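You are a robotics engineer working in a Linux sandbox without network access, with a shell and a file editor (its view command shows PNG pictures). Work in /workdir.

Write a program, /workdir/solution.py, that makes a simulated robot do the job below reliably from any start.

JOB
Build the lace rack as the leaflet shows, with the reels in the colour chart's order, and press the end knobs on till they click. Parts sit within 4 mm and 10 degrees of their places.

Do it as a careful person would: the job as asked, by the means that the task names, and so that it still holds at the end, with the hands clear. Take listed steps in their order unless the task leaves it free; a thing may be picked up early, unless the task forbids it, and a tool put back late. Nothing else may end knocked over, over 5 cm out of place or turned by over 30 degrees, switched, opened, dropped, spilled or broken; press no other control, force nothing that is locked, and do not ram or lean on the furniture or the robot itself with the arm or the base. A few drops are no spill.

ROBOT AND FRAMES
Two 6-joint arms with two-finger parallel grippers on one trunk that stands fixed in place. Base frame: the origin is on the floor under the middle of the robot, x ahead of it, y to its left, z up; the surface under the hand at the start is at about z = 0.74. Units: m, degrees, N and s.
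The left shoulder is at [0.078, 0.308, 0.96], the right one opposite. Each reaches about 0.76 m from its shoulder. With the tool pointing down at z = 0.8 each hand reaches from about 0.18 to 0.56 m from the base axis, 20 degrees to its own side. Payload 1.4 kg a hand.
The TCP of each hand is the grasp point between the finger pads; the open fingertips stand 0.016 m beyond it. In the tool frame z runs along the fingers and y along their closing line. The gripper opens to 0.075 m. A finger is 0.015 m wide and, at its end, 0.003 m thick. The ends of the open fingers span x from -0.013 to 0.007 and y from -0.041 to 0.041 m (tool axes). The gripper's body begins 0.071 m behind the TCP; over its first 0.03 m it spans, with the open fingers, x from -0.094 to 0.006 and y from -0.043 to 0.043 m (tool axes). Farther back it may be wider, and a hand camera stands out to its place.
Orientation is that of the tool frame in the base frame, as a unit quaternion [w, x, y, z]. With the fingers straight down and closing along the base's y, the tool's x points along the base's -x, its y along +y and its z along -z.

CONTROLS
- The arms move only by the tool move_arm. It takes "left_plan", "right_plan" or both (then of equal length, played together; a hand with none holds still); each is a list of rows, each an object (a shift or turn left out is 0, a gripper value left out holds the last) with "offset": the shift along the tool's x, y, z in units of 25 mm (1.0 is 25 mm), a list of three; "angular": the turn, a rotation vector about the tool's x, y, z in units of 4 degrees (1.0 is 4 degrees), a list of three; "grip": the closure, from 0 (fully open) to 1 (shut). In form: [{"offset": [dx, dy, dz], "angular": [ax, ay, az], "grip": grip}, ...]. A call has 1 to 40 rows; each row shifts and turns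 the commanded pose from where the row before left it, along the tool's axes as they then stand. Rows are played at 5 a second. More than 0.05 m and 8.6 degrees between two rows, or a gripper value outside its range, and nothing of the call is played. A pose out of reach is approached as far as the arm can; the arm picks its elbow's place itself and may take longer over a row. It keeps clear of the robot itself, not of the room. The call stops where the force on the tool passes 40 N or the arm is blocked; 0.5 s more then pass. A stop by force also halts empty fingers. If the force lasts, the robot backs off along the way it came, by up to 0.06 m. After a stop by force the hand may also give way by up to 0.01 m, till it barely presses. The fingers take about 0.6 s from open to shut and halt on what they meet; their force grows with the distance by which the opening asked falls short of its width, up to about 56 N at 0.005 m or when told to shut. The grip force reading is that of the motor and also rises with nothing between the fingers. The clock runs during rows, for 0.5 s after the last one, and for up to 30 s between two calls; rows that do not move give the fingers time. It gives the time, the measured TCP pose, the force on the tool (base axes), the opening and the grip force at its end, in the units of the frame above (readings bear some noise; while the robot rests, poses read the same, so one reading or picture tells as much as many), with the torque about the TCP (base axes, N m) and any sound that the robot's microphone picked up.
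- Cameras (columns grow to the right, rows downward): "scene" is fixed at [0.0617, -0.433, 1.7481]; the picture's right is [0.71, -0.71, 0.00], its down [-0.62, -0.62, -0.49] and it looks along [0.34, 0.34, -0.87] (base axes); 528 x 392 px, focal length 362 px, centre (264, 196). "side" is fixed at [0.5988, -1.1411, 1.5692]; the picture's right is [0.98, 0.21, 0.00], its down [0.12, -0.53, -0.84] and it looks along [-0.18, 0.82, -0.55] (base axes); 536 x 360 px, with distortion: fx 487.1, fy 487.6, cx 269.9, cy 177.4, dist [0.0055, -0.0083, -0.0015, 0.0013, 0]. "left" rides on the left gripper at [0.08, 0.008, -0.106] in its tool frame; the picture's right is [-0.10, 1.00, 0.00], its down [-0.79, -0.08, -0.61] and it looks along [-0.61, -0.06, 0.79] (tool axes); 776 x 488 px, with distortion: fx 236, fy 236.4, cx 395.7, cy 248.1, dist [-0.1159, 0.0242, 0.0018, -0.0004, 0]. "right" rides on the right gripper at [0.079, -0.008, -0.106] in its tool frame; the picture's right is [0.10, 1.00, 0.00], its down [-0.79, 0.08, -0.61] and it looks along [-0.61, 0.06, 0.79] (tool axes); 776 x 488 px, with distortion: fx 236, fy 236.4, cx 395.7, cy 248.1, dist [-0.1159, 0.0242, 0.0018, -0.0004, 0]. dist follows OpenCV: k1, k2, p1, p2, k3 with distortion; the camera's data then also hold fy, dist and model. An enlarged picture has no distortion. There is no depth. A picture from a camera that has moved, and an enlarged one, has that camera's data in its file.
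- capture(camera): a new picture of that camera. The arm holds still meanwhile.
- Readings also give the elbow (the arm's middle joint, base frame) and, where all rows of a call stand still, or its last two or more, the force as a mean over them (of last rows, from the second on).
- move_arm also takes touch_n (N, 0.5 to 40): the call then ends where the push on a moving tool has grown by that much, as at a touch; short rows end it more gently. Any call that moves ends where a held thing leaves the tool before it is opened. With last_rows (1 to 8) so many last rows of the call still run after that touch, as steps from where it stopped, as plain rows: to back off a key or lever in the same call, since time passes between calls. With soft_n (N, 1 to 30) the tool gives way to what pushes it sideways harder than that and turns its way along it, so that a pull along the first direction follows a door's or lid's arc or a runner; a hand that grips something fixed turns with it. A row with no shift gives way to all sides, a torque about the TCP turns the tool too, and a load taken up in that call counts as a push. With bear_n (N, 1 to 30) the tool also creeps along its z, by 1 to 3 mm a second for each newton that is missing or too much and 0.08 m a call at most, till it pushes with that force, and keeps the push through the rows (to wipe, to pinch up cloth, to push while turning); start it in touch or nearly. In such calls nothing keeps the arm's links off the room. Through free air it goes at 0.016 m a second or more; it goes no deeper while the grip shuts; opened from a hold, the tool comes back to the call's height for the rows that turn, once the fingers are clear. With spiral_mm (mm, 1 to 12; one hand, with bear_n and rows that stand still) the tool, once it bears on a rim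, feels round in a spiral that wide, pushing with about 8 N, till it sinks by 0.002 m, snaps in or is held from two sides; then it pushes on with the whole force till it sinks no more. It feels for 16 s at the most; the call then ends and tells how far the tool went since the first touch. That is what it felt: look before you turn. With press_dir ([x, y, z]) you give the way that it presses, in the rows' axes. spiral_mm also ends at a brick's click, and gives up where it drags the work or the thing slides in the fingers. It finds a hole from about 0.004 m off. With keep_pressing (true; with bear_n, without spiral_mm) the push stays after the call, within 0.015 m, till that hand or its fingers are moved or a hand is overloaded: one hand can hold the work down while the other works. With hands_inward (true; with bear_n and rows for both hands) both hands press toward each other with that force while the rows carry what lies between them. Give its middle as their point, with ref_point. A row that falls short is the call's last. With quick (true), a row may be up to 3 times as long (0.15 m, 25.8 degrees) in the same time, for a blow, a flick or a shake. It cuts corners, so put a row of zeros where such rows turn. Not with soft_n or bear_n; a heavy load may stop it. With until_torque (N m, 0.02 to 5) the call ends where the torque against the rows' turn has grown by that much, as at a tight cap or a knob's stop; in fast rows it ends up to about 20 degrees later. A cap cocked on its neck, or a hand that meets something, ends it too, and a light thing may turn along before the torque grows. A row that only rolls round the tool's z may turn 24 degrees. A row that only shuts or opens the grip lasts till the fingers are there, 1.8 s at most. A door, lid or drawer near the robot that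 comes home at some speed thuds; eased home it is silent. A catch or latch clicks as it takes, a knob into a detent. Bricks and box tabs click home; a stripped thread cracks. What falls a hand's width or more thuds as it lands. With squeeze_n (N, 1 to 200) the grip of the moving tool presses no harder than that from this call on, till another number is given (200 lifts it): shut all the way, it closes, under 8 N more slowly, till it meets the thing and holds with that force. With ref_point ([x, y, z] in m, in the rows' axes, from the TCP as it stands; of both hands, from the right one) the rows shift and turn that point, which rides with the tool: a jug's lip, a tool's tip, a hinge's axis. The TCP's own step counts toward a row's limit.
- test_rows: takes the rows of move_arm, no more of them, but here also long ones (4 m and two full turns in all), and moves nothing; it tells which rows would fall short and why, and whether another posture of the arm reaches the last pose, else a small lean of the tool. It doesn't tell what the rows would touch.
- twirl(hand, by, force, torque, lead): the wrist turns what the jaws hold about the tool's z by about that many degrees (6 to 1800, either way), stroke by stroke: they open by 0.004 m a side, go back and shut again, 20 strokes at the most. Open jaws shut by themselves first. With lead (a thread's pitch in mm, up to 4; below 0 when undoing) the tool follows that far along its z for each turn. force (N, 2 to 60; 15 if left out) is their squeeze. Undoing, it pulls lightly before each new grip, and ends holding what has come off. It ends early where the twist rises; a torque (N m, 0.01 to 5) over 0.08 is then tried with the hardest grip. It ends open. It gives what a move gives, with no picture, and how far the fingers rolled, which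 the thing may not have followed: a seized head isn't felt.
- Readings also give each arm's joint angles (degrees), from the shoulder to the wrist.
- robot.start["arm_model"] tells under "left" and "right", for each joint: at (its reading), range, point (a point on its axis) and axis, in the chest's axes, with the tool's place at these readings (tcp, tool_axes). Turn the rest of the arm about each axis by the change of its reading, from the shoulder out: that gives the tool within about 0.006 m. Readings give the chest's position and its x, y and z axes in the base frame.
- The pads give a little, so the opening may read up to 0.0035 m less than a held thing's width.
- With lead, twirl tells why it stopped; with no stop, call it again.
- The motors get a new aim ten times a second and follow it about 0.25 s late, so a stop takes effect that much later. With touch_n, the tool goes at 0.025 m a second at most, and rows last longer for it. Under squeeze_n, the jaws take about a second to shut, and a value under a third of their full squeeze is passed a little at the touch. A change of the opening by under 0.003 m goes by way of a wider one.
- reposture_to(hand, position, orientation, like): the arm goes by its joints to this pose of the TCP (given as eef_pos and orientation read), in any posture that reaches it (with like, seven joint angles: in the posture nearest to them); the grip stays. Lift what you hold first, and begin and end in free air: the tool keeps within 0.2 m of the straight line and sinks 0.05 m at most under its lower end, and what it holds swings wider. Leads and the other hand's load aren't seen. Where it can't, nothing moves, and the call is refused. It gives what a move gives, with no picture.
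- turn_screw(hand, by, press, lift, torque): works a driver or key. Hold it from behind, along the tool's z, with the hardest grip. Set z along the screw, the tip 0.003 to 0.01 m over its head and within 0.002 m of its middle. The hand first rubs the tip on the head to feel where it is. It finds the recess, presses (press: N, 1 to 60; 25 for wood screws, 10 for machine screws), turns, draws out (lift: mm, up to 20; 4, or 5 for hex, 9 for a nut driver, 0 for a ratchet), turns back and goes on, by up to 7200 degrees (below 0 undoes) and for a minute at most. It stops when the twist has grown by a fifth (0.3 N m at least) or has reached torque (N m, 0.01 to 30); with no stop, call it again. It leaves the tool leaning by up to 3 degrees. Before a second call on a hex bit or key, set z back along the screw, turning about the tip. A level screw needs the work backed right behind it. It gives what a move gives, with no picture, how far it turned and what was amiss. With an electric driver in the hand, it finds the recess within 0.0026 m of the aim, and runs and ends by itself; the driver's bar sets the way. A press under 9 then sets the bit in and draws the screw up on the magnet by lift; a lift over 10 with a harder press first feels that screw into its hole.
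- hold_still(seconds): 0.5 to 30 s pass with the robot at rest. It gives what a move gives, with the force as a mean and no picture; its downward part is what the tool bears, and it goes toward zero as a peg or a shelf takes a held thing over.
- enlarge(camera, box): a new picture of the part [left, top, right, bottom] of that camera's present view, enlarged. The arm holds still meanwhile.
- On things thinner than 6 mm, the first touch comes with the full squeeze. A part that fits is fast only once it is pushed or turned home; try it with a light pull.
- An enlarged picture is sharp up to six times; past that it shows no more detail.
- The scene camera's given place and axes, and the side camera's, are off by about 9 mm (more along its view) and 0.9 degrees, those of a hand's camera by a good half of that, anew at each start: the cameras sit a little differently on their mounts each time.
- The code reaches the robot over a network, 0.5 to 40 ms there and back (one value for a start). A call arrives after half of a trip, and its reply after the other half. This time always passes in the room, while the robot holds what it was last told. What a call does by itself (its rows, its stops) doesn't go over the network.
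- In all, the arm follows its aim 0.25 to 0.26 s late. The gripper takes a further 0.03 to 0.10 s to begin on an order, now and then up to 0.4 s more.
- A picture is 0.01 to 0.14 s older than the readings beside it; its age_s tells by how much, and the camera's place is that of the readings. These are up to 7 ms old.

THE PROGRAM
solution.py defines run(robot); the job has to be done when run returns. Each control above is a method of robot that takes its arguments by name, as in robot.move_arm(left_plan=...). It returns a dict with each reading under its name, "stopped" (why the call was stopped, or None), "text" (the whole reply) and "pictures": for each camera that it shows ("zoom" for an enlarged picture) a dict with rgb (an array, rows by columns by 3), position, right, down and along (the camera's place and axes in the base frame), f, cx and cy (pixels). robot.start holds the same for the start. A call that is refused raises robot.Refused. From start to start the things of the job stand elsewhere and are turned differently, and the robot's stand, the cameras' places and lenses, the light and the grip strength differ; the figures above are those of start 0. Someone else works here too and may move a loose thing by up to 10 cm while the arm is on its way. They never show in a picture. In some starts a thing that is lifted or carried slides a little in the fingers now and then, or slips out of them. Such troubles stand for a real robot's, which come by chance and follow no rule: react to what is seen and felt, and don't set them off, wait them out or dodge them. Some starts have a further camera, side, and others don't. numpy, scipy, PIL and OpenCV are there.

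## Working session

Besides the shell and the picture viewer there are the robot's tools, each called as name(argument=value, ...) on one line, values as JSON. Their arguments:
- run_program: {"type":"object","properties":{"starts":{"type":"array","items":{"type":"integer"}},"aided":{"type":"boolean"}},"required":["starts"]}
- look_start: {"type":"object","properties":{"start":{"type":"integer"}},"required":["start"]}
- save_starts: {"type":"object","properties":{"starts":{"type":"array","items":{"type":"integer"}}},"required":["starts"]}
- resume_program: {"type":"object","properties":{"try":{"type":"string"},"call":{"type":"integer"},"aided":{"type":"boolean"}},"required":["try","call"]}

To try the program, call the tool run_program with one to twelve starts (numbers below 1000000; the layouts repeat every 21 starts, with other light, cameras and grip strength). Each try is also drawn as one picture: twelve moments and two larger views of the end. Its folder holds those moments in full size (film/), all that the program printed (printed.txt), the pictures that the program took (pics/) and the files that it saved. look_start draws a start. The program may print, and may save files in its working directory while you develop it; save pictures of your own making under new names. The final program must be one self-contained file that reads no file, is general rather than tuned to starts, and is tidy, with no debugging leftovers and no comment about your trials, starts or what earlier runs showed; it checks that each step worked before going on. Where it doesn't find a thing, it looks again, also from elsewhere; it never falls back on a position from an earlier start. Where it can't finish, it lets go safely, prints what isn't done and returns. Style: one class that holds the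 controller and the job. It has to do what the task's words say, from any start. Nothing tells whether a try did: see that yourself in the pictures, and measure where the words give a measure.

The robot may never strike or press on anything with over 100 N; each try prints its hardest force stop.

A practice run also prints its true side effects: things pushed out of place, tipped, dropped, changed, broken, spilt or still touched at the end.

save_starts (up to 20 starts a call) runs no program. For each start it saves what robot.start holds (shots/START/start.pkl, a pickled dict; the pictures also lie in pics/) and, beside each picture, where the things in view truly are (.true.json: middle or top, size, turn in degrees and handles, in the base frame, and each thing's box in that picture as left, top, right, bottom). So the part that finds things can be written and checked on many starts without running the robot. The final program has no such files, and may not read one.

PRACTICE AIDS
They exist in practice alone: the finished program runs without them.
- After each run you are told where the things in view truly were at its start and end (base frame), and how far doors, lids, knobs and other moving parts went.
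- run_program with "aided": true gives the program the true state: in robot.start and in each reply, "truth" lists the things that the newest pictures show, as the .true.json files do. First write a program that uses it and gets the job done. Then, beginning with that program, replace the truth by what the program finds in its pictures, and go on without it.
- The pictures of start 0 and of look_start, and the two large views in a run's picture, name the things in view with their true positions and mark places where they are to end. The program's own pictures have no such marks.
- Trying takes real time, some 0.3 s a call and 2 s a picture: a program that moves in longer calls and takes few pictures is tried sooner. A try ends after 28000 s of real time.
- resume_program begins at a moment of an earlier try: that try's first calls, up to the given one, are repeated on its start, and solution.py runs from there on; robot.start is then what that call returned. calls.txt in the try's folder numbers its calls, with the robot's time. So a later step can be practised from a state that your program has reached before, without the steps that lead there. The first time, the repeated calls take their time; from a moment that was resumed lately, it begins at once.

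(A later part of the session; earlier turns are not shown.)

```bash
cd /workdir/dev; cat src/10_geom.py src/20_belief.py
```

```text
"""Builds the lace rack with two soft arms and their hand cameras.

One Kalman filter holds the errors of the arms and cameras and the pose of every part. Parts are found
by colour and measured by fitting their edges. Each part is measured against its place, in one picture,
just before it goes in, and is looked at again afterwards.

The rack's own axes: x runs along the rods to their tips, y toward the high step, z up.
"""
from contextlib import contextmanager, suppress
from functools import lru_cache
from types import SimpleNamespace

import cv2
import numpy as np
from scipy.optimize import linear_sum_assignment
from scipy.sparse import coo_matrix
from scipy.sparse.csgraph import dijkstra
from scipy.spatial import ConvexHull

MM, DEG = 0.001, np.pi / 180
X, Y, Z = np.eye(3)
inv, norm = np.linalg.inv, np.linalg.norm
TABLE, SWELL = 0.74, 0.15 * MM

# The rack, as the leaflet and the colour chart show it: rods from low to high, reels from the upright out.
CHART = (('red', 'orange', 'yellow', 'green'), ('teal', 'blue', 'purple', 'pink'), ('black', 'white', 'brown', 'grey'))
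REELS = [colour for row in CHART for colour in row]
RODS = ['low rod', 'middle rod', 'high rod']
KNOBS = ['first knob', 'second knob', 'third knob']
PLATE, WALL, SLOT = 12 * MM, 34 * MM, -47.7 * MM
HOLES = np.array([[0, -75, 68], [0, 0, 103], [0, 75, 138]]) * MM
CRADLES = {'reel tray': np.array([(x, y, 36) for x in (-82.5, -27.5, 27.5, 82.5) for y in (-90, 0, 90)]) * MM,
           'rod tray': np.array([(4, y, 24) for y in (-55, 0, 55)]) * MM}
BOARD_HALF, ROD_HALF, HEAD, REEL_HALF, KNOB_HALF = np.array([14, 65.5, 17, 9, 10.5]) * MM

# Colours beside the table's: log red / green, log blue / green, log brightness.
TINTS = {'slate': (-0.07, 0.12, -1.0), 'walnut': (0.24, -0.15, -0.75), 'oak': (0.19, -0.2, -0.65),
         'brass': (0.18, -0.55, -0.4), 'red': (0.74, 0.05, -0.8), 'orange': (0.5, -0.34, -0.42),
         'yellow': (0.13, -0.83, -0.38), 'green': (-0.48, -0.22, -0.8), 'teal': (-0.67, 0.15, -0.67),
         'blue': (-0.27, 0.6, -0.75), 'purple': (0.25, 0.62, -0.74), 'pink': (0.44, 0.31, -0.3),
         'black': (-0.04, 0.06, -1.06), 'white': (-0.02, 0.09, 0.11), 'brown': (0.24, -0.13, -0.95),
         'grey': (-0.03, 0.09, -0.29)}
FINISH = {'base': ['slate', 'walnut'], 'upright': ['oak'], **dict.fromkeys(RODS, ['brass']),
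          **dict.fromkeys(KNOBS, ['walnut']), **{reel: [reel] for reel in REELS},
          'reel tray': ['oak'] + REELS, 'rod tray': ['oak', 'brass']}

# The arms: each joint's axis and the link that follows it, its range, stiffness and lag from friction.
SIDE, OTHER = {'left': 1, 'right': -1}, {'left': 'right', 'right': 'left'}
AXES = (Z, Y, Y, Y, X, Z)
LINKS = np.array([[20, 0, 0], [0, 0, 264], [-60, 0, 245], [0, 0, 74], [0, 0, 166.3], [44, 0, 0]]) * MM
LOWEST, HIGHEST = np.array([[-100, -60, 24, -84, -84, -114], [100, 110, 160, 84, 84, 114]]) * DEG
STIFFNESS = np.array([80, 80, 80, 10, 10, 10.])
LAG = np.array([0.28, 0.72, 0.5, 0.42, 0.45, 0.31]) * DEG
OPEN = 75 * MM

# Balls that cover the forearm and the wrist, in the axes of each joint's link.
BALL, BALLS = 36 * MM, {2: [(-60, 0, 110), (-60, 0, 180), (-60, 0, 245)], 3: [(0, 0, 40), (-35, 0, 70), (-70, 0, 70)],
                        4: [(0, 0, 0), (0, 0, 35)]}

# Places of the base (x, y, yaw) at which the left hand reaches all rods' heads and the right hand their tips.
STATIONS = np.array([[370, 70, -97], [390, 40, -98], [410, 10, -104], [410, -10, -105]]) * [MM, MM, DEG]


class Trouble(Exception):
    """A step did not work."""


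# ---------------------------------------------------------------- poses and kinematics

def unit(v):
    return v / np.maximum(norm(v, axis=-1, keepdims=True), 1e-12)


def pose(place=(0, 0, 0), turn=(0, 0, 0)):
    """The 4 x 4 pose with this place and this rotation vector or matrix."""
    turn = np.asarray(turn, float)
    out = np.eye(4)
    out[:3, :3] = turn if turn.ndim == 2 else cv2.Rodrigues(turn)[0]
    out[:3, 3] = place
    return out


def spin(axis, degrees):
    return pose(turn=axis * degrees * DEG)


def nudge(step):
    return pose(step[:3], step[3:])


def gap(a, b):
    """The shift and turn, in a's axes, that take pose a to pose b."""
    step = inv(a) @ b
    return np.r_[step[:3, 3], cv2.Rodrigues(step[:3, :3])[0].ravel()]


def apply(frame, points):
    return points @ frame[:3, :3].T + frame[:3, 3]


def skew(v):
    return np.array([[0, -v[2], v[1]], [v[2], 0, -v[0]], [-v[1], v[0], 0]])


def seen_from(child):
    """The matrix that turns a small motion of a frame into that of a child fixed in it."""
    back = child[:3, :3].T
    out = np.zeros((6, 6))
    out[:3, :3] = out[3:, 3:] = back
    out[:3, 3:] = -back @ skew(child[:3, 3])
    return out


def heading(frame):
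    """The direction of a frame's x axis on the table, in degrees."""
    return np.arctan2(frame[1, 0], frame[0, 0]) / DEG


def downward(place, yaw=0, tilt=0):
    """The tool pointing down, and by tilt toward the direction yaw, with its camera trailing."""
    return pose(place) @ spin(Z, yaw) @ spin(Y, 180 - tilt)


def spread(shift, turn):
    """Standard deviations of a pose, given in mm and degrees."""
    return np.r_[np.broadcast_to(shift, 3) * MM, np.broadcast_to(turn, 3) * DEG]


def forward(hand, joints):
    """The tool's pose, and how it moves in its own axes with each joint."""
    turn, place = np.eye(3), np.array([0.06, 0.3 * SIDE[hand], 0.96])
    axes, pivots = np.zeros((2, 6, 3))
    for i in range(6):
        axes[i], pivots[i] = turn @ AXES[i], place
        turn = turn @ cv2.Rodrigues(AXES[i] * joints[i])[0]
        place = place + turn @ LINKS[i]
    return pose(place, turn), np.c_[np.cross(axes, place - pivots) @ turn, axes @ turn].T


def inverse(hand, tool):
    """The joint angles for a tool pose; the elbow comes out straight where the pose is too far."""
    x, y, z = apply(tool, -LINKS[4] - LINKS[5]) - [0.06, 0.3 * SIDE[hand], 0.96]
    azimuth = np.arctan2(y, x)
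    turn = cv2.Rodrigues(-Z * azimuth)[0] @ tool[:3, :3]
    pitch = np.arctan2(-turn[0, 2], -turn[2, 2]) + np.pi
    out, up = np.hypot(x, y) - LINKS[0, 0] - LINKS[3, 2] * np.sin(pitch), z - LINKS[3, 2] * np.cos(pitch)
    upper, fore = norm(LINKS[1]), norm(LINKS[2])
    bend = np.arccos(np.clip((out ** 2 + up ** 2 - upper ** 2 - fore ** 2) / (2 * upper * fore), -1, 1))
    shoulder = np.arctan2(out, up) - np.arctan2(fore * np.sin(bend), upper + fore * np.cos(bend))
    elbow = bend + np.arctan2(-LINKS[2, 0], LINKS[2, 2])
    return np.array([azimuth, shoulder, elbow, pitch - shoulder - elbow,
                     -np.arcsin(np.clip(turn[1, 2], -1, 1)), np.arctan2(turn[1, 0], turn[1, 1])])


def limbs(hand, tool):
    """The middles of the balls round an arm whose tool has this pose."""
    frame, middles = pose((0.06, 0.3 * SIDE[hand], 0.96)), []
    for i, angle in enumerate(inverse(hand, tool)[:5]):
        frame = frame @ pose(LINKS[i - 1] if i else 0, AXES[i] * angle)
        middles += [apply(frame, np.array(ball) * MM) for ball in BALLS.get(i, ())]
    return np.array(middles)


def leeway(joints):
    """The degrees left to the nearest end of a joint's range."""
    return np.minimum(joints - LOWEST, HIGHEST - joints).min() / DEG


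def eased(count):
    """Fractions of a way that start and end gently."""
    return np.sin(np.arange(1, count + 1) / count * np.pi / 2) ** 2


# ---------------------------------------------------------------- shapes (sizes in mm)
# An edge sample is a row: place, tangent, the normals of its two faces, 1 if it only shows as an outline,
# and the number of its edge.
# A solid is a convex body, given by its planes.

def straight(a, b, one, other, count, outline=1):
    a, b = np.asarray(a, float), np.asarray(b, float)
    along = (np.arange(count)[:, None] + 0.5) / count
    return np.c_[(a + along * (b - a)) * MM, np.tile(np.r_[unit(b - a), unit(one), unit(other), outline], (count, 1))]


def circle(x, radius, one, other, count=24, outline=1, at=(0, 0, 0)):
    """A ring round the x axis; the faces' normals are given as (axial, radial)."""
    angle = np.arange(count) * 2 * np.pi / count
    out = np.c_[0 * angle, np.cos(angle), np.sin(angle)]
    faces = [unit(axial * X + radial * out) for axial, radial in (one, other)]
    return np.c_[(x * X + radius * out) * MM + at, np.cross(X, out), faces[0], faces[1], np.full(count, outline)]


def flanks(start, end, radius, count, eye):
    """The two outlines of a cylinder round the x axis."""
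    distance = max(np.hypot(eye[1], eye[2]) / MM, 1e-6)
    angles = np.arctan2(eye[2], eye[1]) + np.array([1, -1]) * np.arccos(min(radius / distance, 1))
    rows = []
    for angle in angles:
        out = np.array([0, np.cos(angle), np.sin(angle)])
        face = out + 0.1 * unit(eye) * np.sign(distance - 1.2 * radius)
        rows.append(straight(start * X + radius * out, end * X + radius * out, face, face, count, 0))
    return rows


def solid(points):
    planes = np.unique(ConvexHull(np.asarray(points) * MM).equations.round(5), axis=0)
    return np.resize(planes, (18, 4))


def moved(solids, frame):
    """The solids of a body that stands at this pose."""
    return solids @ inv(frame)


def box(xs, ys, zs):
    return solid([(x, y, z) for x in xs for y in ys for z in zs])


def drum(start, end, radius):
    angles = np.arange(12) * np.pi / 6
    return solid([(x, radius * np.cos(a), radius * np.sin(a)) for x in (start, end) for a in angles])


def lattice(xs, ys, zs):
    return np.stack(np.meshgrid(xs, ys, zs, indexing='ij'), -1).reshape(-1, 3) * MM


def hoops(xs, radius, count=8):
    return np.vstack([circle(x, radius, (1, 0), (1, 0), count)[:, :3] for x in xs])


def numbered(edges, first=0):
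    return np.vstack([np.c_[edge, np.full(len(edge), first + i)] for i, edge in enumerate(edges)] + [np.zeros((0, 14))])


def shape(edges, solids, skin, cylinders=(), weight=0.0, middle=(0, 0, 0), contents=()):
    """A part's model: edge samples, solids, points on its skin, cylinders, weight in N, centre of mass."""
    return SimpleNamespace(edges=numbered(edges), solids=np.array(solids), skin=skin, cylinders=cylinders,
                           weight=weight, middle=np.array(middle) * MM, filled=np.array(solids + list(contents)))


def rim(length, width):
    """Points round a rectangle on the table, given by its half sizes."""
    return np.vstack([lattice((-length, length), np.linspace(-width, width, 15), [0]),
                      lattice(np.linspace(-length, length, 13)[1:-1], (-width, width), [0])])


def base_shape():
    slot, edges, solids = SLOT / MM, [], [box((-92.5, 92.5), (-128, 128), (0, 12))]
    for side in (1, -1):
        for out, along, half, length, count in ((side * X, Y, 92.5, 124, 24), (side * Y, X, 128, 88, 18)):
            for inset, z, one, other in ((2, 12, Z, Z + out), (0, 10, Z + out, out), (0, 2, out, out - Z),
                                         (2, 0, out - Z, -Z)):
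                mid = out * (half - inset) + z * Z
                edges.append(straight(mid - length * along, mid + length * along, one, other, count))
        out, end = side * X, side * Y
        for half, z, one, other, outline, length in ((26.2, 34, out, Z, 1, 124), (26.2, 12, out, out, 0, 124),
                                                     (14.5, 32, Z - out, -out, 1, 112),
                                                     (16.5, 34, Z, Z - out, 1, 112)):
            x = slot + side * half
            edges.append(straight((x, -length, z), (x, length, z), one, other, 20, outline))
        edges += [straight((slot - 26, side * 125, 34), (slot + 26, side * 125, 34), end, Z, 6),
                  straight((slot - 26, side * 125, 12), (slot + 26, side * 125, 12), end, end, 6, 0),
                  straight((slot - 14, side * 113.5, 32), (slot + 14, side * 113.5, 32), Z - end, -end, 4)]
        edges += [straight((slot + side * 26.2, k * 125, 12), (slot + side * 26.2, k * 125, 34), out, k * Y, 4)
                  for k in (1, -1)]
        solids += [box((slot + side * 14.5, slot + side * 26.2), (-125, 125), (0, 34)),
                   box((slot - 15, slot + 15), (side * 113.5, side * 125), (0, 34))]
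    return shape(edges, solids, rim(92.5, 128))


def upright_shape():
    def corner(y, z, start):
        return [(y + 20 * np.cos(a), z + 20 * np.sin(a)) for a in np.linspace(start, start - 90, 4) * DEG]

    outline = ([(-112.5, 0)] + corner(-92.5, 78, 180) + [(-37.5, 98)] + corner(-17.5, 113, 180) + [(37.5, 133)]
               + corner(57.5, 148, 180) + corner(92.5, 148, 90) + [(112.5, 0), (-112.5, 0)])
    edges = []
    for side in (1, -1):
        for (y0, z0), (y1, z1) in zip(outline, outline[1:]):
            edges.append(straight((side * 14, y0, z0), (side * 14, y1, z1), side * X, np.array([0, z0 - z1, y1 - y0]),
                                  int(np.hypot(y1 - y0, z1 - z0) / 7) + 1))
        edges += [circle(side * 14, 5.5, (side, 0), (side, 0), 16, 0, hole) for hole in HOLES]
    steps = ([(-112.5, 0), (-37.5, 0), (-37.5, 98)] + corner(-92.5, 78, 180),
             [(-37.5, 0), (37.5, 0), (37.5, 133)] + corner(-17.5, 113, 180),
             [(37.5, 0), (112.5, 0)] + corner(57.5, 148, 180) + corner(92.5, 148, 90))
    solids = [solid([(x, y, z) for x in (-14, 14) for y, z in step]) for step in steps]
    return shape(edges, solids, lattice((-14, 14), np.linspace(-112.5, 112.5, 12), (0, 45, 90)), (), 4.3, (0, 13, 70))


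def turned(profile, count, creases=()):
    """The rings and cylinders of a turned part, from the corners (x, radius) of its profile."""
    faces = [(-1, 0)] + [(r0 - r1, x1 - x0) for (x0, r0), (x1, r1) in zip(profile, profile[1:])] + [(1, 0)]
    rings = [circle(x, r, faces[i], faces[i + 1], count, i not in creases) for i, (x, r) in enumerate(profile)]
    return rings, [(x0, x1, r0, int((x1 - x0) / 5) + 4) for (x0, r0), (x1, r1) in zip(profile, profile[1:])
                   if r0 == r1 and x1 - x0 > 3]


def rod_shape():
    edges, cylinders = turned([(-65.5, 7.9), (-63.5, 9.9), (-49.5, 9.9), (-48.5, 8.9), (-48.5, 3.9), (63.7, 3.9),
                               (65.5, 2.5)], 20)
    return shape(edges[:4] + edges[5:], [drum(-65.5, -48.5, 10), drum(-48.5, 65.5, 4)],
                 np.vstack([hoops((-65, -49), 10), hoops(np.linspace(-40, 65, 8), 4, 4)]), cylinders, 0.9, (-26, 0, 0))


def reel_shape():
    edges, cylinders = turned([(-9, 29), (-7.8, 29), (-7.8, 27.6), (7.8, 27.6), (7.8, 29), (9, 29)], 40)
    for side in (1, -1):
        face = (side, 0)
        edges += [circle(side * 9, 13.5, face, face, 20, 0), circle(side * 9, 7, face, (0, -1), 16)]
    return shape(edges[:2] + edges[4:], [drum(-9, 9, 27)], hoops((-9, 9), 29, 12), cylinders, 0.3)


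def tray_shape(length, width, rails, cradles, content, marks):
    """A board of these half sizes with rails, and with a content's solids and some of its edges in each cradle."""
    edges = [np.c_[mark[:, :3] + cradle, mark[:, 3:]] for cradle in cradles for mark in marks]
    for out, along, half, span in ((X, Y, length, width), (-X, Y, length, width), (Y, X, width, length),
< truncated lines 318-629 >
...+ np.maximum(far - 0.57, 0) / (20 * MM))
    cells = np.arange(len(spots))
    steps = np.rint(lattice((-1, 0, 1), (-1, 0, 1), (-1, 0, 1))[:13] / MM).astype(int)
    ends = [np.ravel_multi_index(np.unravel_index(cells, size) + step[:, None], size, ('clip', 'clip', 'wrap'))
            for step in steps]
    costs = [norm(step * [1, 1, 1.6]) * (toll + toll[end]) / 2 for step, end in zip(steps, ends)]
    first = int(np.argmin(apart(start)))
    graph = coo_matrix((np.concatenate(costs), (np.tile(cells, 13), np.concatenate(ends))), (len(cells),) * 2)
    cost, before = dijkstra(graph, False, first, True)
    cost += 6 * np.min([apart(station) for station in STATIONS], 0) ** 2 + 8 * toll
    cost[first] -= 25
    way = [int(np.argmin(cost))]
    while way[-1] != first:
        way.append(before[way[-1]])
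    return np.vstack([start, spots[way[-2::-1]] if len(way) > 1 else spots[:0]])
class LaceRack:
    """The controller and the job."""

    # Each arm's share of the filter, with how far off it may be at first.
    ERRORS = {'joints': np.array([1.2, 1.2, 1.2, 3, 3, 3]) * DEG, 'sag': np.array([0, 0.02, 0.03, 0.06, 0.06, 0]),
              'stand': np.full(3, 3 * MM), 'tool': spread((2, 2, 2), 0.5), 'wobble': spread(1.2, 0.3),
              'camera': spread((4, 4, 7), 0.5)}

    def __init__(self, robot):
        self.robot, self.rng = robot, np.random.default_rng(0)
        self.slots, sizes = {}, []
        shares = [((hand, kind), size) for hand in SIDE for kind, size in self.ERRORS.items()]
        for key, size in shares + [(name, np.zeros(6)) for name in SHAPES]:
            self.slots[key] = slice(len(sizes), len(sizes) + len(size))
            sizes += list(size)
        self.state, self.cover = np.zeros(len(sizes)), np.diag(np.square(sizes))
        self.parent, self.local, self.known, self.arms = {}, {}, set(), {}
        for hand in SIDE:
            tool, picture = self.read_tool(robot.start, hand), robot.start['pictures'][hand]
            self.arms[hand] = SimpleNamespace(
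                joints=inverse(hand, tool), command=tool, width=OPEN, held=None, sense=np.zeros(6),
                lead=np.array([-LAG, LAG]), push=np.zeros(6), mount=inv(tool) @ self.read_camera(picture),
                lens=self.make_view(hand, picture), table=None, shut=False, origin=None, way_out=None, blocked=[])
        self.steadied, self.heard, self.edge, self.planned, self.hints = None, '', None, TABLE_TOP[:0], []
        self.put('deck', None, np.eye(4), spread((10, 1, 1.5), (0.2, 0.01, 1)), pose((0.16, 0, 0.82)))

    # ------------------------------------------------------------ what is where

    @staticmethod
    def read_tool(reply, hand):
        w, *axis = unit(np.array(reply[hand + '_orientation'], float))
        return pose(reply[hand + '_eef_pos'], np.eye(3) + 2 * w * skew(axis) + 2 * skew(axis) @ skew(axis))

    @staticmethod
    def read_camera(picture):
        left, _, right = np.linalg.svd(np.array([picture['right'], picture['down'], picture['along']]).T)
        return pose(picture['position'], left @ right)

    def error(self, hand, kind):
        return self.state[self.slots[hand, kind]]

    def chain(self, name):
        """The true pose of a hand, of (hand, 'camera') or of a part, and how it moves with the filter's state."""
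        if name is None:
            return np.eye(4), np.zeros((6, len(self.state)))
        if name in SIDE:
            joints = self.arms[name].joints
            lever = self.levers(name, joints)
            flange, motion = forward(name, joints + self.error(name, 'joints') + lever * self.error(name, 'sag'))
            rates = np.zeros((6, len(self.state)))
            rates[:, self.slots[name, 'joints']], rates[:, self.slots[name, 'sag']] = motion, motion * lever
            rates[:3, self.slots[name, 'stand']] = flange[:3, :3].T
            rates[:, self.slots[name, 'tool']] = rates[:, self.slots[name, 'wobble']] = np.eye(6)
            tool = nudge(self.error(name, 'tool') + self.error(name, 'wobble'))
            return pose(self.error(name, 'stand')) @ flange @ tool, rates
        parent, local = (self.parent[name], self.local[name]) if name in SHAPES else (name[0], self.arms[name[0]].mount)
        frame, rates = self.chain(parent)
        local = local @ nudge(self.state[self.slots[name]])
        rates = seen_from(local) @ rates
        rates[:, self.slots[name]] = np.eye(6)
        return frame @ local, rates

    @staticmethod
    def levers(hand, joints):
        tool, motion = forward(hand, joints)
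        return tool[2, :3] @ motion[:3]

    def where(self, name, seen_by=None):
        return inv(self.chain(seen_by)[0]) @ self.chain(name)[0]

    def joints_for(self, hand, tool):
        """The joint readings at which the tool truly has this pose."""
        flange = pose(-self.error(hand, 'stand')) @ tool @ inv(nudge(self.error(hand, 'tool') + self.error(hand, 'wobble')))
        joints = inverse(hand, flange) - self.error(hand, 'joints')
        return joints - self.levers(hand, joints) * self.error(hand, 'sag')

    def tool_at(self, hand, joints):
        """The true pose of the tool at these joint readings."""
        true = joints + self.error(hand, 'joints') + self.levers(hand, joints) * self.error(hand, 'sag')
        return (pose(self.error(hand, 'stand')) @ forward(hand, true)[0]
                @ nudge(self.error(hand, 'tool') + self.error(hand, 'wobble')))

    def put(self, name, parent, local, doubt, axes=None):
        """Starts a part's estimate afresh: on the table (parent None), in a hand or on another part."""
        slot = self.slots[name]
        self.parent[name], self.local[name] = parent, local
        self.state[slot] = self.cover[slot] = self.cover[:, slot] = 0
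        self.known.add(name)
        self.loosen(name, doubt, axes)

    def lose(self, name):
        """Notes that a part is not where it was thought to be, and gives up the step."""
        self.known.discard(name)
        raise Trouble('the %s is not where it was' % name)

    def attach(self, name, parent, nominal=None, kept=np.ones(6)):
        """Hands a part over to a new parent. In all but the kept motions it takes the nominal pose there."""
        placed, rates = self.relative(name, parent)
        local = placed if nominal is None else nudge(kept * gap(np.eye(4), placed @ inv(nominal))) @ nominal
        change, slot = np.eye(len(self.state)), self.slots[name]
        change[slot] = seen_from(local) * kept @ seen_from(inv(placed)) @ rates
        self.parent[name], self.local[name], self.state[slot] = parent, local, 0
        self.cover = change @ self.cover @ change.T

    def loosen(self, key, doubt, axes=None):
        """Adds doubt to an estimate, in its own axes or in those given."""
        root = np.diag(doubt) if axes is None else seen_from(inv(axes) @ self.where(key)) * doubt
        self.cover[self.slots[key], self.slots[key]] += root @ root.T

    def take_joints(self, hand, joints):
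        """Notes a new reading. The play in the joints forgets itself as the arm moves."""
        arm, slot = self.arms[hand], self.slots[hand, 'wobble']
        kept = np.exp(-np.maximum(np.abs(joints - arm.joints) - 0.15 * DEG, 0).sum() / (25 * DEG))
        self.state[slot] *= kept
        self.cover[slot] *= kept
        self.cover[:, slot] *= kept
        self.loosen((hand, 'wobble'), self.ERRORS['wobble'] * np.sqrt(1 - kept ** 2))
        arm.joints = joints

    def solids(self, leave_out=()):
        """The solids of all known parts but those left out, in the base frame."""
        found = [moved(SHAPES[name].solids, self.where(name)) for name in sorted(self.known - set(leave_out))]
        return np.vstack(found + [self.planned])

    def obstacles(self, leave_out=()):
        return np.vstack([self.solids(leave_out), TABLE_TOP])

    @contextmanager
    def foreseeing(self, way):
        """Counts the finished rack among the obstacles, at the end of the base's way if one is given."""
        self.planned = TABLE_TOP[:0] if way is None else moved(FINISHED_RACK, on_table(way[-1]))
        yield
        self.planned = TABLE_TOP[:0]

    def outline(self, names):
        """Points on the skin of those of these parts that are known."""
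        return np.vstack([apply(self.where(name), SHAPES[name].skin) for name in names if name in self.known]
                         + [np.zeros((0, 3))])

    def hand_solids(self, hand):
        return moved(finger_shape(self.arms[hand].width).solids, self.where(hand))

    # ------------------------------------------------------------ measuring

    @staticmethod
    def make_view(hand, picture):
        return SimpleNamespace(hand=hand, rgb=picture['rgb'], fx=picture['f'], fy=picture.get('fy', picture['f']),
                               cx=picture['cx'], cy=picture['cy'], dist=picture.get('dist', np.zeros(5)), blurred={})

    def window(self, hand, points, border=12):
        """The part of a hand's view that shows these points, or None where that is most of it."""
        lens = self.arms[hand].lens
        pixels = project(lens, apply(inv(self.where((hand, 'camera'))), points))
        pixels, size = pixels[pixels[:, 0] > 0], np.array(lens.rgb.shape[1::-1])
        part = max(((np.ptp(pixels, axis=0) + 2 * border) / size).max(), 1 / 5) if len(pixels) else 1
        if part > 0.6:
            return None
        corner = np.clip((pixels.min(0) + pixels.max(0) - part * size) / 2, 0, (1 - part) * size)
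        return [int(v) for v in np.r_[corner, corner + part * size]]

    def picture(self, hand, window=None):
        """A picture from a hand's camera, enlarged if a window is given."""
        arm = self.arms[hand]
        if window:
            picture = self.robot.enlarge(camera=hand, box=window)['pictures']['zoom']
        else:
            picture = self.robot.capture(camera=hand)['pictures'][hand]
        self.take_joints(hand, inverse(hand, self.read_camera(picture) @ inv(arm.mount)))
        view = self.make_view(hand, picture)
        view.joints, view.width = arm.joints, arm.width
        return view

    def in_front(self, view, leave_out=()):
        """All that may hide a part, in the camera's axes."""
        hands = [self.hand_solids(hand) - [0, 0, 0, 1.5 * MM] for hand in SIDE]
        parts = self.solids(leave_out) + [0, 0, 0, 0.3 * MM]
        return moved(np.vstack(hands + [parts]), inv(self.where((view.hand, 'camera'))))

    def relative(self, name, seen_by):
        """A pose in another's axes, and how it moves with the filter's state."""
        (frame, rates), (origin, origin_rates) = self.chain(name), self.chain(seen_by)
        placed = inv(origin) @ frame
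        return placed, rates - seen_from(placed) @ origin_rates

    def match(self, view, name):
        """Fits a part's edges, or the hand's own fingers, to a picture without changing the estimate."""
        own = name in SIDE
        placed, rates = self.relative(name, (view.hand, 'camera'))
        noise = np.diag(spread(0.25, 0.12) ** 2)
        fit = fit_edges(view, finger_shape(self.arms[name].width) if own else SHAPES[name], placed,
                        rates @ self.cover @ rates.T + noise, None if own else self.in_front(view, [name]), self.rng)
        if fit:
            fit.name, fit.camera, fit.noise = name, (view.hand, 'camera'), noise
        return fit

    def accept(self, fit):
        """Updates the filter with a fit."""
        before = self.state.copy()
        for _ in range(3):
            placed, rates = self.relative(fit.name, fit.camera)
            shared = self.cover @ rates.T
            gain = shared @ inv(np.eye(6) + fit.information @ (rates @ shared + fit.noise))
            miss = gap(placed, fit.pose) + rates @ (self.state - before)
            self.state = before + gain @ (fit.information @ miss + fit.pull)
        self.cover = self.cover - gain @ fit.information @ shared.T
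        self.cover = (self.cover + self.cover.T) / 2

    def allow_shift(self, name):
        """Adds the doubt by which a part may have slid in the fingers, or shifted where it lies."""
        parent = self.parent[name]
        if parent in SIDE:
            self.loosen(name, spread((4, 0.5, 4), (2, 9, 2)), self.where(parent))
        elif parent == 'base':
            self.loosen(name, spread((2, 2, 0.5), (0.3, 2.5, 0.7)))
        elif parent == 'upright':
            self.loosen(name, spread((4, 0.5, 1), (0.1, 2, 1)), self.where(parent) @ pose(HOLES[RODS.index(name)]))
        elif parent in RODS:
            self.loosen(name, spread((4, 1.5, 1.5), 3))
        else:
            self.loosen(name, spread((6, 6, 3), (0.5, 0.5, 3)), pose(self.where(name)[:3, 3]))

    def measure(self, view, name, least=0.45):
        """Measures a part in a picture, and tells whether it is there. A held or ill-fitting one may have shifted."""
        fit = self.match(view, name)
        if not fit:
            return False
        support, parent = fit.support * (fit.surprise < 4), self.parent.get(name)
        # Seen along the fingers, the tip of a held rod is easily mistaken for an edge behind it.
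        if name in SHAPES and (support < 0.55 or parent in SIDE) and not (name in RODS and parent == view.hand):
            cover, rays = self.cover.copy(), unit(apply(self.where(name, fit.camera), SHAPES[name].skin))
            self.allow_shift(name)
            wider = self.match(view, name) or fit
            aside = norm(np.cross(rays, apply(wider.pose, SHAPES[name].skin)), axis=1).max()
            if wider.support > max(least + 0.05, support + 0.14) and (aside > 1.5 * MM or support < least):
                self.note('  SHIFTED', name, parent)
                fit = wider
            else:
                self.cover = cover
        good = fit.support >= least and fit.surprise < 6
        if good:
            self.accept(fit)
        return good

    def close_up(self, hand, names, border=12):
        points = np.vstack([apply(self.where(name), SHAPES[name].edges[:, :3]) for name in names])
        return self.picture(hand, self.window(hand, points, border))

    def check_hold(self, hand):
        """Looks closely at a held part, which may have slid in the fingers."""
        name = self.arms[hand].held
        for border in (18, 35, 60):
            if self.measure(self.close_up(hand, [name], border), name):
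                return
            self.note('  UNSEEN IN HAND', name)
            self.loosen(name, spread((7, 0.5, 7), (2, 14, 2)), self.where(hand))
        raise Trouble('the %s does not sit well in the fingers' % name)

    def look(self, hand, names, points=None):
        """Takes a picture, enlarged on the points or else on the parts, and returns the parts that it confirms."""
        view = self.close_up(hand, names) if points is None else self.picture(hand, self.window(hand, points))
        return [name for name in names if self.measure(view, name)]
```

```bash
cd /workdir/dev; sed -n 312,643p src/10_geom.py
```

```text
def tray_shape(length, width, rails, cradles, content, marks):
    """A board of these half sizes with rails, and with a content's solids and some of its edges in each cradle."""
    edges = [np.c_[mark[:, :3] + cradle, mark[:, 3:]] for cradle in cradles for mark in marks]
    for out, along, half, span in ((X, Y, length, width), (-X, Y, length, width), (Y, X, width, length),
                                   (-Y, X, width, length)):
        for z, other in ((6, Z), (0, -Z)):
            edges.append(straight(out * half - along * span + z * Z, out * half + along * span + z * Z, out, other,
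                                  int(span / 4)))
    return shape(edges, [box((-length, length), (-width, width), (0, 6)), *rails], rim(length, width),
                 contents=[moved(each, pose(cradle)) for cradle in cradles for each in content.solids])


def deck_shape():
    """The beam on which the robot's arms stand."""
    edges = [straight((161, -430, z), (161, 430, z), X, face, 90) for z, face in ((858, Z), (792, -Z))]
    return shape(edges, [box((-200, 161), (-460, 460), (792, 858))], lattice([161], np.arange(-400, 401, 50), (792, 858)))


def knob_shape():
    edges, cylinders = turned([(-10.5, 7.5), (-6.5, 11.3), (10.5, 11.3)], 28, [0])
    edges += [circle(x, 11.3, (0, 1), (0, 1), 20, 0) for x in (-0.2, 1.4)] + [circle(10.5, 4.8, (1, 0), (1, 0), 16, 0)]
    return shape(edges, [drum(-8.5, 10.5, 11)], hoops((-10.5, 10.5), 11.3), cylinders, 0.1)


@lru_cache(maxsize=64)
def finger_shape(width):
    """The fingers' outline as their own camera sees it, with the solids of the whole gripper."""
    edges, solids, skin, face = [], [box((-96, 7), (-62, 62), (-300, -59))], [], X - Z
    inner = ((16, -6, 3), (4, -16, 5), (-11, -27, 7.7), (-38, -45, 19.5), (-66, -90, 28))
    for side in (1, -1):
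        def at(x, y, z):
            return x, side * (width / MM / 2 + y), z

        for a, b, count in (((6, 0.3, 16), (6, 3.07, 16), 4), ((6, 3.07, 16), (9.3, 5.9, -15.4), 14),
                            ((9.3, 5.9, -15.4), (12.6, 12.4, -40), 16), ((6, 0.3, 16), (-4.8, 0.3, 16), 5),
                            ((-4.8, 0.3, 16), (-16, 0.3, 4), 6), ((-16, 0.3, 4), (-26.5, 0.3, -12), 8),
                            ((-26.5, 0.3, -12), (-39.2, 0.3, -32), 10)):
            edges.append(straight(at(*a), at(*b), face, face, count, 0))
        for pair in zip(inner, inner[1:]):
            solids.append(solid([at(x, y, z) for z, far, thick in pair for x in (6, far) for y in (0, thick)]))
        for z in np.linspace(16, -66, 10):
            far, thick = (np.interp(-z, [-row[0] for row in inner], [row[k] for row in inner]) for k in (1, 2))
            skin += [at(x, y, z) for x in np.linspace(6, far, 4) for y in (0, thick)]
    body = lattice(np.linspace(-94, 6, 6), np.linspace(-43, 43, 5), (-71, -101))
    camera = np.vstack([lattice((66, 94), (-20, 0, 20), (-120, -92)), lattice((25, 45), [0], [-104])])
    return shape(edges, solids, np.vstack([np.array(skin) * MM, body, camera]))


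SHAPES = {'deck': deck_shape(), 'base': base_shape(), 'upright': upright_shape(), **dict.fromkeys(RODS, rod_shape()),
          **dict.fromkeys(REELS, reel_shape()), **dict.fromkeys(KNOBS, knob_shape()),
          'reel tray': tray_shape(116, 136.5, [box((-106, 106), (-116, 116), (0, 13))], CRADLES['reel tray'], reel_shape(),
                                  [circle(x, 29, (x, 0), (0, 1), 14) for x in (-9, 9)]),
          'rod tray': tray_shape(60, 87, [box((x, x + 10), (-77, 77), (0, 25)) for x in (-28, 40)],
                                 CRADLES['rod tray'], rod_shape(),
                                 [straight((-48, y, 0), (65, y, 0), Z, Z, 8, 0) for y in (-4, 4)]
                                 + [straight((-65, y, 0), (-49, y, 0), Z, Z, 8, 0) for y in (-10.5, 10.5)]
                                 + [circle(x, 10, (x + 57, 0), (0, 1), 30) for x in (-65, -49)])}
TABLE_TOP = np.array([box((-500, 1500), (-1500, 1500), (0, TABLE / MM))])
FINISHED_RACK = np.array([box((-80, 66), (y - 38, y + 38), (0, z + 42)) for _, y, z in HOLES / MM])


def distance(points, solids):
    """How far each point lies outside the nearest solid, at the least."""
    return (solids[..., :3] @ points.T + solids[..., 3:]).max(1).min(0, initial=1)


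def room(hand, tool, points, solids):
    """How far an arm, and these points that ride with its tool, stay from the solids."""
    return min(distance(apply(tool, points), solids).min(), distance(limbs(hand, tool), solids).min() - BALL)


def hidden(points, eye, solids):
    """Which points have a solid between them and the eye."""
    start = solids[..., :3] @ points.T + solids[..., 3:]
    rate = (solids[..., :3] @ eye + solids[..., 3])[..., None] - start
    cut = -start / np.where(np.abs(rate) < 1e-12, 1e-12, rate)
    enter, leave = np.where(rate < 0, cut, 0).max(1), np.where(rate < 0, 1, cut).min(1)
    return (np.minimum(leave, 1) > np.maximum(enter, 0)).any(0)


# ---------------------------------------------------------------- pictures

def project(view, points):
    """The pixels of points in the camera's axes; points out of the view go to (-1, -1)."""
    depth = np.maximum(points[..., 2], 0.01)
    x, y = points[..., 0] / depth, points[..., 1] / depth
    k1, k2, p1, p2, k3 = view.dist
    square = np.minimum(x * x + y * y, 6)
    gain = 1 + square * (k1 + square * (k2 + square * k3))
    u = view.fx * (x * gain + 2 * p1 * x * y + p2 * (square + 2 * x * x)) + view.cx
    v = view.fy * (y * gain + 2 * p2 * x * y + p1 * (square + 2 * y * y)) + view.cy
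    height, width = view.rgb.shape[:2]
    inside = (points[..., 2] > 0.02) & (square < 5) & (u > 2) & (u < width - 3) & (v > 2) & (v < height - 3)
    return np.where(inside[..., None], np.stack([u, v], -1), -1)


def steps_across(view, pixels, normals, reach):
    """For each pixel the four strongest colour steps along its normal: their offsets and weights."""
    stride = 2.0 ** max(-1, np.ceil(np.log2(reach / 24)))
    if stride not in view.blurred:
        view.blurred[stride] = cv2.GaussianBlur(np.sqrt(view.rgb.astype(np.float32) + 8), (0, 0), max(0.7, stride))
    offsets = np.arange(-reach - 2 * stride, reach + 2.1 * stride, stride)
    across = pixels[:, None] + offsets[:, None] * normals[:, None]
    profile = 0
    for aside in (-3 * stride, 0, 3 * stride):
        grid = (across + aside * (normals[:, None, ::-1] * [1, -1])).astype(np.float32)
        profile = profile + cv2.remap(view.blurred[stride], grid[..., 0], grid[..., 1], cv2.INTER_LINEAR,
                                      borderMode=cv2.BORDER_REPLICATE) / 3
    slope = norm(profile[:, 4:] - profile[:, :-4], axis=2) / 2
    peaks = np.where((slope[:, 1:-1] > slope[:, :-2]) & (slope[:, 1:-1] >= slope[:, 2:]), slope[:, 1:-1], 0)
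    rows, best = np.arange(len(pixels))[:, None], np.argsort(-peaks, 1)[:, :4]
    before, top, after = (slope[rows, best + k] for k in range(3))
    fine = np.clip(0.5 * (before - after) / np.minimum(before - 2 * top + after, -1e-6), -0.5, 0.5)
    strength = peaks[rows, best]
    weights = strength ** 2 / (strength ** 2 + 0.15 ** 2) * np.sqrt(strength / (strength[:, :1] + 1e-6))
    return offsets[best + 3] + stride * fine, weights


def fit_steps(rates, offsets, weights, centre, start, widths):
    """Robust least squares: rates @ z meets one offset of each row, with z a unit normal about centre."""
    z = start
    for width in widths:
        likely = weights * np.exp(-0.5 * ((offsets - (rates @ z)[:, None]) / width) ** 2)
        share = likely / (likely.sum(1, keepdims=True) + 0.1) / (2 * width) ** 2
        information = rates.T @ (rates * share.sum(1)[:, None])
        z = np.linalg.solve(information + np.eye(len(z)), rates.T @ (share * offsets).sum(1) + centre)
    return SimpleNamespace(z=z, information=information, support=likely.max(1),
                           score=likely.max(1).sum() - 0.5 * np.sum((z - centre) ** 2))


def fit_edges(view, model, placed, prior, solids, rng):
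    """Moves a model, placed in the camera's axes with this covariance, onto the picture's edges.

    A seventh unknown is how much thicker the part looks than its model, so that this is not taken for nearness.
    """
    root, z, reach = np.linalg.cholesky(prior), np.zeros(7), None
    own = model.filled + [0, 0, 0, 0.7 * MM]
    while True:
        frame = placed @ nudge(root @ z[:6])
        eye = inv(frame)[:3, 3]
        edges = np.vstack([model.edges, numbered([e for each in model.cylinders for e in flanks(*each, eye)], 1000)])
        sight = eye - edges[:, :3]
        one, other = (edges[:, 6:9] * sight).sum(1) > 0, (edges[:, 9:12] * sight).sum(1) > 0
        edges = edges[(one | other) & ((edges[:, 12] == 0) | (one != other))]
        swell = unit(edges[:, 6:9] + edges[:, 9:12]) * SWELL
        points = apply(frame, edges[:, :3] + z[6] * swell)
        pixels, ahead = project(view, points), project(view, points + 1e-5 * edges[:, 3:6] @ frame[:3, :3].T)
        shown = (pixels[:, 0] > 0) & (ahead[:, 0] > 0)
        if solids is not None:
            shown &= ~hidden(edges[:, :3], eye, own) & ~hidden(apply(frame, edges[:, :3]), np.zeros(3), solids)
        if shown.sum() < 10:
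            return None
        edges, points, pixels = edges[shown], points[shown], pixels[shown]
        normals = unit(ahead[shown] - pixels)[:, ::-1] * [1, -1]
        pull = np.stack([((project(view, points + 1e-6 * axis) - pixels) * normals).sum(1) * 1e6
                         for axis in frame[:3, :3].T], 1).clip(-1e5, 1e5)
        rates = np.c_[np.c_[pull, np.cross(edges[:, :3], pull)] @ root, (pull * swell[shown]).sum(1)]
        finest = max(0.6, 0.15 * MM * view.fx / np.median(points[:, 2]))
        reach = reach or np.clip(3 * np.percentile(norm(rates, axis=1), 80), 8 * finest, 90)
        offsets, weights = steps_across(view, pixels, normals, reach)
        trials = rng.normal(size=(500, 7)) * rng.uniform(0.3, 1.4, (500, 1))
        trials *= np.minimum(1, rng.uniform(0.2, 0.9, (500, 1)) * reach / np.abs(trials @ rates.T).max(1, keepdims=True))
        misses = offsets[::2] - (trials @ rates[::2].T)[..., None]
        starts = [np.zeros(7), *trials[np.argsort(-(weights[::2] / (1 + (8 * misses / reach) ** 2)).max(2).sum(1))[:6]]]
        widths = np.geomspace(max(reach / 5, 1.4 * finest), max(reach / 16, finest), 7)
        fit = max((fit_steps(rates, offsets, weights, -z, start, widths) for start in starts), key=lambda f: f.score)
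        if reach <= 4 * finest:
            break
        z, reach = z + fit.z, max(reach / 2.5, 4 * finest)
    # Each edge may lie a little off the model as a whole, so that thin parts tell little about their distance.
    slack = np.c_[2 * rates[:, 6], (edges[:, 13:] == np.unique(edges[:, 13])) * (SWELL * view.fx / points[:, 2:])]
    none = np.zeros(slack.shape[1])
    fit = fit_steps(np.c_[rates, slack], offsets, weights, np.r_[-z, none], np.r_[fit.z, none], [finest] * 3)
    fat = (z[6] + fit.z[6] + 2 * fit.z[7]) * SWELL / MM  # dev
    z, both, back = (z + fit.z[:7])[:6], fit.information, inv(root)
    information = both[:6, :6] - both[:6, 6:] @ np.linalg.solve(both[6:, 6:] + np.eye(len(none) + 1), both[6:, :6])
    return SimpleNamespace(pose=placed @ nudge(root @ z), information=back.T @ information @ back, pull=back.T @ z,
                           surprise=norm(z), support=fit.support.mean(), count=len(pixels),
                           debug=(pixels, fit.support, edges[:, 13], slack @ fit.z[7:] * points[:, 2] / view.fx / MM, fat))


def tints(rgb):
    logs = np.log(rgb.astype(np.float32) + 4)
    return np.stack([logs[..., 0] - logs[..., 1], logs[..., 2] - logs[..., 1], logs.mean(-1)], -1)


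def likeness(seen, colours):
    """How surely each pixel has one of these colours rather than the table's, from 0 to 1."""
    alike = 0
    for colour in colours:
        tint = np.array(TINTS[colour], np.float32)
        play = 0.05 + 0.22 * norm(tint[:2])
        alike = np.maximum(alike, np.exp(-0.5 * np.square((seen - tint) / np.float32([play, play, 0.3])).sum(-1)))
    table = np.exp(-0.5 * np.square((seen - np.float32([0, 0, -0.15])) / np.float32([0.04, 0.04, 0.3])).sum(-1))
    return alike / (alike + table + 0.1)


def on_table(spot):
    """The pose of a spot (x, y, yaw) on the table."""
    return pose((spot[0], spot[1], TABLE), Z * spot[2])


def above(frame, height):
    """A part's pose lifted by so much; next to the robot's deck it is also drawn out from under that."""
    return pose(height * (Z + X * np.clip((0.25 - frame[0, 3]) / 0.04, 0, 1))) @ frame


def turns(name):
    """The turns that leave a part as it is."""
    if name in ('base', 'upright'):
        return [np.eye(4)]
    rolls = [spin(X, angle) for angle in range(0, 360, 10)]
    return rolls + [spin(Z, 180) @ roll for roll in rolls if name in REELS]


def holds(name):
    """The tool's poses in a part's axes for carrying it, best first, with the widths in mm between the fingers."""
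    if name == 'base':
        return [(downward((SLOT, 0, WALL - MM), yaw, tilt), 53) for tilt in (0, 15, -15, 25) for yaw in (90, -90)]
    if name == 'upright':
        return [(downward((0, 10 * MM, 121 * MM), 90, tilt), 28) for tilt in (15, 28, 40)]
    if name in RODS:
        return [(downward((13 * MM, 0, 9 * MM), 180, -20), 8)]
    if name in REELS:
        return [(downward(28 * MM * Z, 90) @ pose(3 * MM * X), 18), (spin(Y, 125) @ pose(-14 * MM * Z), 58)]
    return [(spin(Y, 90 + lean) @ pose(-11.5 * MM * Z), 22) for lean in (0, -20, -35, -45, 20, 38, 42)]


PRESSING_HOLDS = [(pose(-14 * MM * X) @ spin(Y, 123), 22)]


def rests(name):
    """The ways in which a part may lie, the one in which it is laid out first."""
    if name in RODS:
        return [pose(24 * MM * Z), pose(7 * MM * Z) @ spin(Y, 3)]
    if name in REELS:
        return [pose(34 * MM * Z), pose(REEL_HALF * Z) @ spin(Y, 90)]
    if name in KNOBS:
        return [pose(KNOB_HALF * Z) @ spin(Y, angle) for angle in (90, 0)]
    return [np.eye(4)]


def likely_spots(name, rest, view, count, rng):
    """The spots at which a part's silhouette best covers its colour in a picture, with their scores."""
    solids, corners = moved(SHAPES[name].filled, rest), apply(rest, SHAPES[name].edges[:, :3])
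    size = np.ptp(corners, axis=0).max()
    margin = np.clip(size / 12, 8 * MM, 18 * MM)
    cloud = rng.uniform(corners.min(0) - margin, corners.max(0) + margin, (6000, 3))
    depth = distance(cloud, solids)
    probes = np.stack([cloud[depth < -MM][:48], cloud[(depth > margin / 3) & (depth < margin)][:48]], 1).reshape(-1, 3)
    eyes = [[0.35 * np.array([np.cos(a) * np.cos(e), np.sin(a) * np.cos(e), np.sin(e)])
             for e in np.arange(5, 90, 10) * DEG] for a in np.arange(0, 360, 15) * DEG]
    covered = np.array([[hidden(3 * probes - 2 * eye, eye, solids) for eye in row] for row in eyes])
    chart = np.where(view.free, likeness(view.tints, FINISH[name]), -1)

    def sample(points):
        pixels = np.rint(project(view, apply(inv(view.camera), points))).astype(int)
        return np.where(pixels[..., 0] > 0, chart[pixels[..., 1], pixels[..., 0]], -1)

    def score(spots, used):
        place = np.c_[spots[:, :2], np.full(len(spots), TABLE)]
        flat = np.exp(1j * spots[:, 2:]) * (probes[:used, 0] + 1j * probes[:used, 1])
        values = sample(place[:, None] + np.stack([flat.real, flat.imag, 0 * flat.real + probes[:used, 2]], -1))
        eye = unit(view.camera[:3, 3] - place)
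        around = np.rint((np.arctan2(eye[:, 1], eye[:, 0]) - spots[:, 2]) / (15 * DEG)).astype(int) % 24
        inside = covered[around, (np.arcsin(eye[:, 2]) / (10 * DEG)).astype(int).clip(0, 8), :used]
        inside, outside = inside & (values >= 0), ~inside & (values >= 0)
        return ((values * inside).sum(1) / (inside.sum(1) + 0.1 * used)
                - ((values * outside).sum(1) + 0.01 * used) / (outside.sum(1) + 0.03 * used))

    grid = lattice(np.arange(120, 780, 4), np.arange(-720, 780, 4), [TABLE / MM + corners[:, 2].mean() / MM])
    grid = grid[norm(grid[:, :2] - view.camera[:2, 3], axis=1) < 0.42]
    middle = sample(grid)
    best = np.argsort(-middle * rng.uniform(0.4, 1, len(grid)))[:min(1500, (middle > 0.4).sum())]
    yaws = np.arange(0, 360, 360 if abs(rest[2, 0]) > 0.9 else 6 if size > 0.1 else 20) * DEG
    spots = np.c_[np.repeat(grid[best, :2], len(yaws), 0), np.tile(yaws, len(best))]
    for used, kept in ((12, 8000), (32, 2500), (96, 1000)):
        spots = spots[np.argsort(-score(spots, used))[:kept]]
    found = []
    while len(spots) and len(found) < count:
        spot, scale = spots[0], np.array([margin, margin, 3 * margin / size]) / 2
        for shrink in (1, 0.5, 0.25):
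            near = np.vstack([spot, spot + rng.normal(size=(80, 3)) * scale * shrink])
            scores = score(near, 96)
            spot = near[np.argmax(scores)]
        found.append((scores.max(), spot))
        other_way = np.cos(spots[:, 2] - spots[0, 2]) < 0.7 if size > 0.1 else False
        spots = spots[(norm(spots[:, :2] - spots[0, :2], axis=1) > max(size / 4, 25 * MM)) | other_way]
    return found


# ---------------------------------------------------------------- the base's way over the table

def spot_of(frame):
    return np.r_[frame[:2, 3], heading(frame) * DEG]


def room_round_base(spots, points):
    """How far the nearest of these points is from the base's rim, at each spot of the base."""
    local = (points[:, 0] - spots[..., :1] + 1j * (points[:, 1] - spots[..., 1:2])) * np.exp(-1j * spots[..., 2:])
    return np.maximum(np.abs(local.real) - 92.5 * MM, np.abs(local.imag) - 128 * MM).min(-1, initial=1)


def plan_slide(start, fixed, movable, edge):
    """The spots that lead the base to a station: clear of the edge, of fixed points, and if it can of movable ones."""
    def apart(spot):
        miss = spots - spot
        return np.hypot(norm(miss[..., :2], axis=-1), 0.25 * np.sin(miss[..., 2] / 2)) / (10 * MM)

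    spots = lattice(np.arange(260, 660, 10), np.arange(-200, 250, 10), np.arange(-180, 180, 7.5)) * [1, 1, DEG / MM]
    size = (40, 45, 48)
    rooms = [np.concatenate([room_round_base(some, points) for some in np.split(spots, 40)]) for points in (fixed, movable)]
    far = spots[:, 0] + np.abs(np.cos(spots[:, 2])) * 92.5 * MM + np.abs(np.sin(spots[:, 2])) * 128 * MM
    toll = (1 + (np.maximum(25 * MM - rooms[0], 0) / (5 * MM)) ** 2 + 2.0 * (rooms[1] < 20 * MM)
            + (np.maximum(max(0.33, edge + 0.1) - spots[:, 0], 0) / (10 * MM)) ** 2
            + np.maximum(far - 0.57, 0) / (20 * MM))
    cells = np.arange(len(spots))
    steps = np.rint(lattice((-1, 0, 1), (-1, 0, 1), (-1, 0, 1))[:13] / MM).astype(int)
    ends = [np.ravel_multi_index(np.unravel_index(cells, size) + step[:, None], size, ('clip', 'clip', 'wrap'))
            for step in steps]
    costs = [norm(step * [1, 1, 1.6]) * (toll + toll[end]) / 2 for step, end in zip(steps, ends)]
    first = int(np.argmin(apart(start)))
    graph = coo_matrix((np.concatenate(costs), (np.tile(cells, 13), np.concatenate(ends))), (len(cells),) * 2)
    cost, before = dijkstra(graph, False, first, True)
    cost += 6 * np.min([apart(station) for station in STATIONS], 0) ** 2 + 8 * toll
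    cost[first] -= 25
    way = [int(np.argmin(cost))]
    while way[-1] != first:
        way.append(before[way[-1]])
    return np.vstack([start, spots[way[-2::-1]] if len(way) > 1 else spots[:0]])
```

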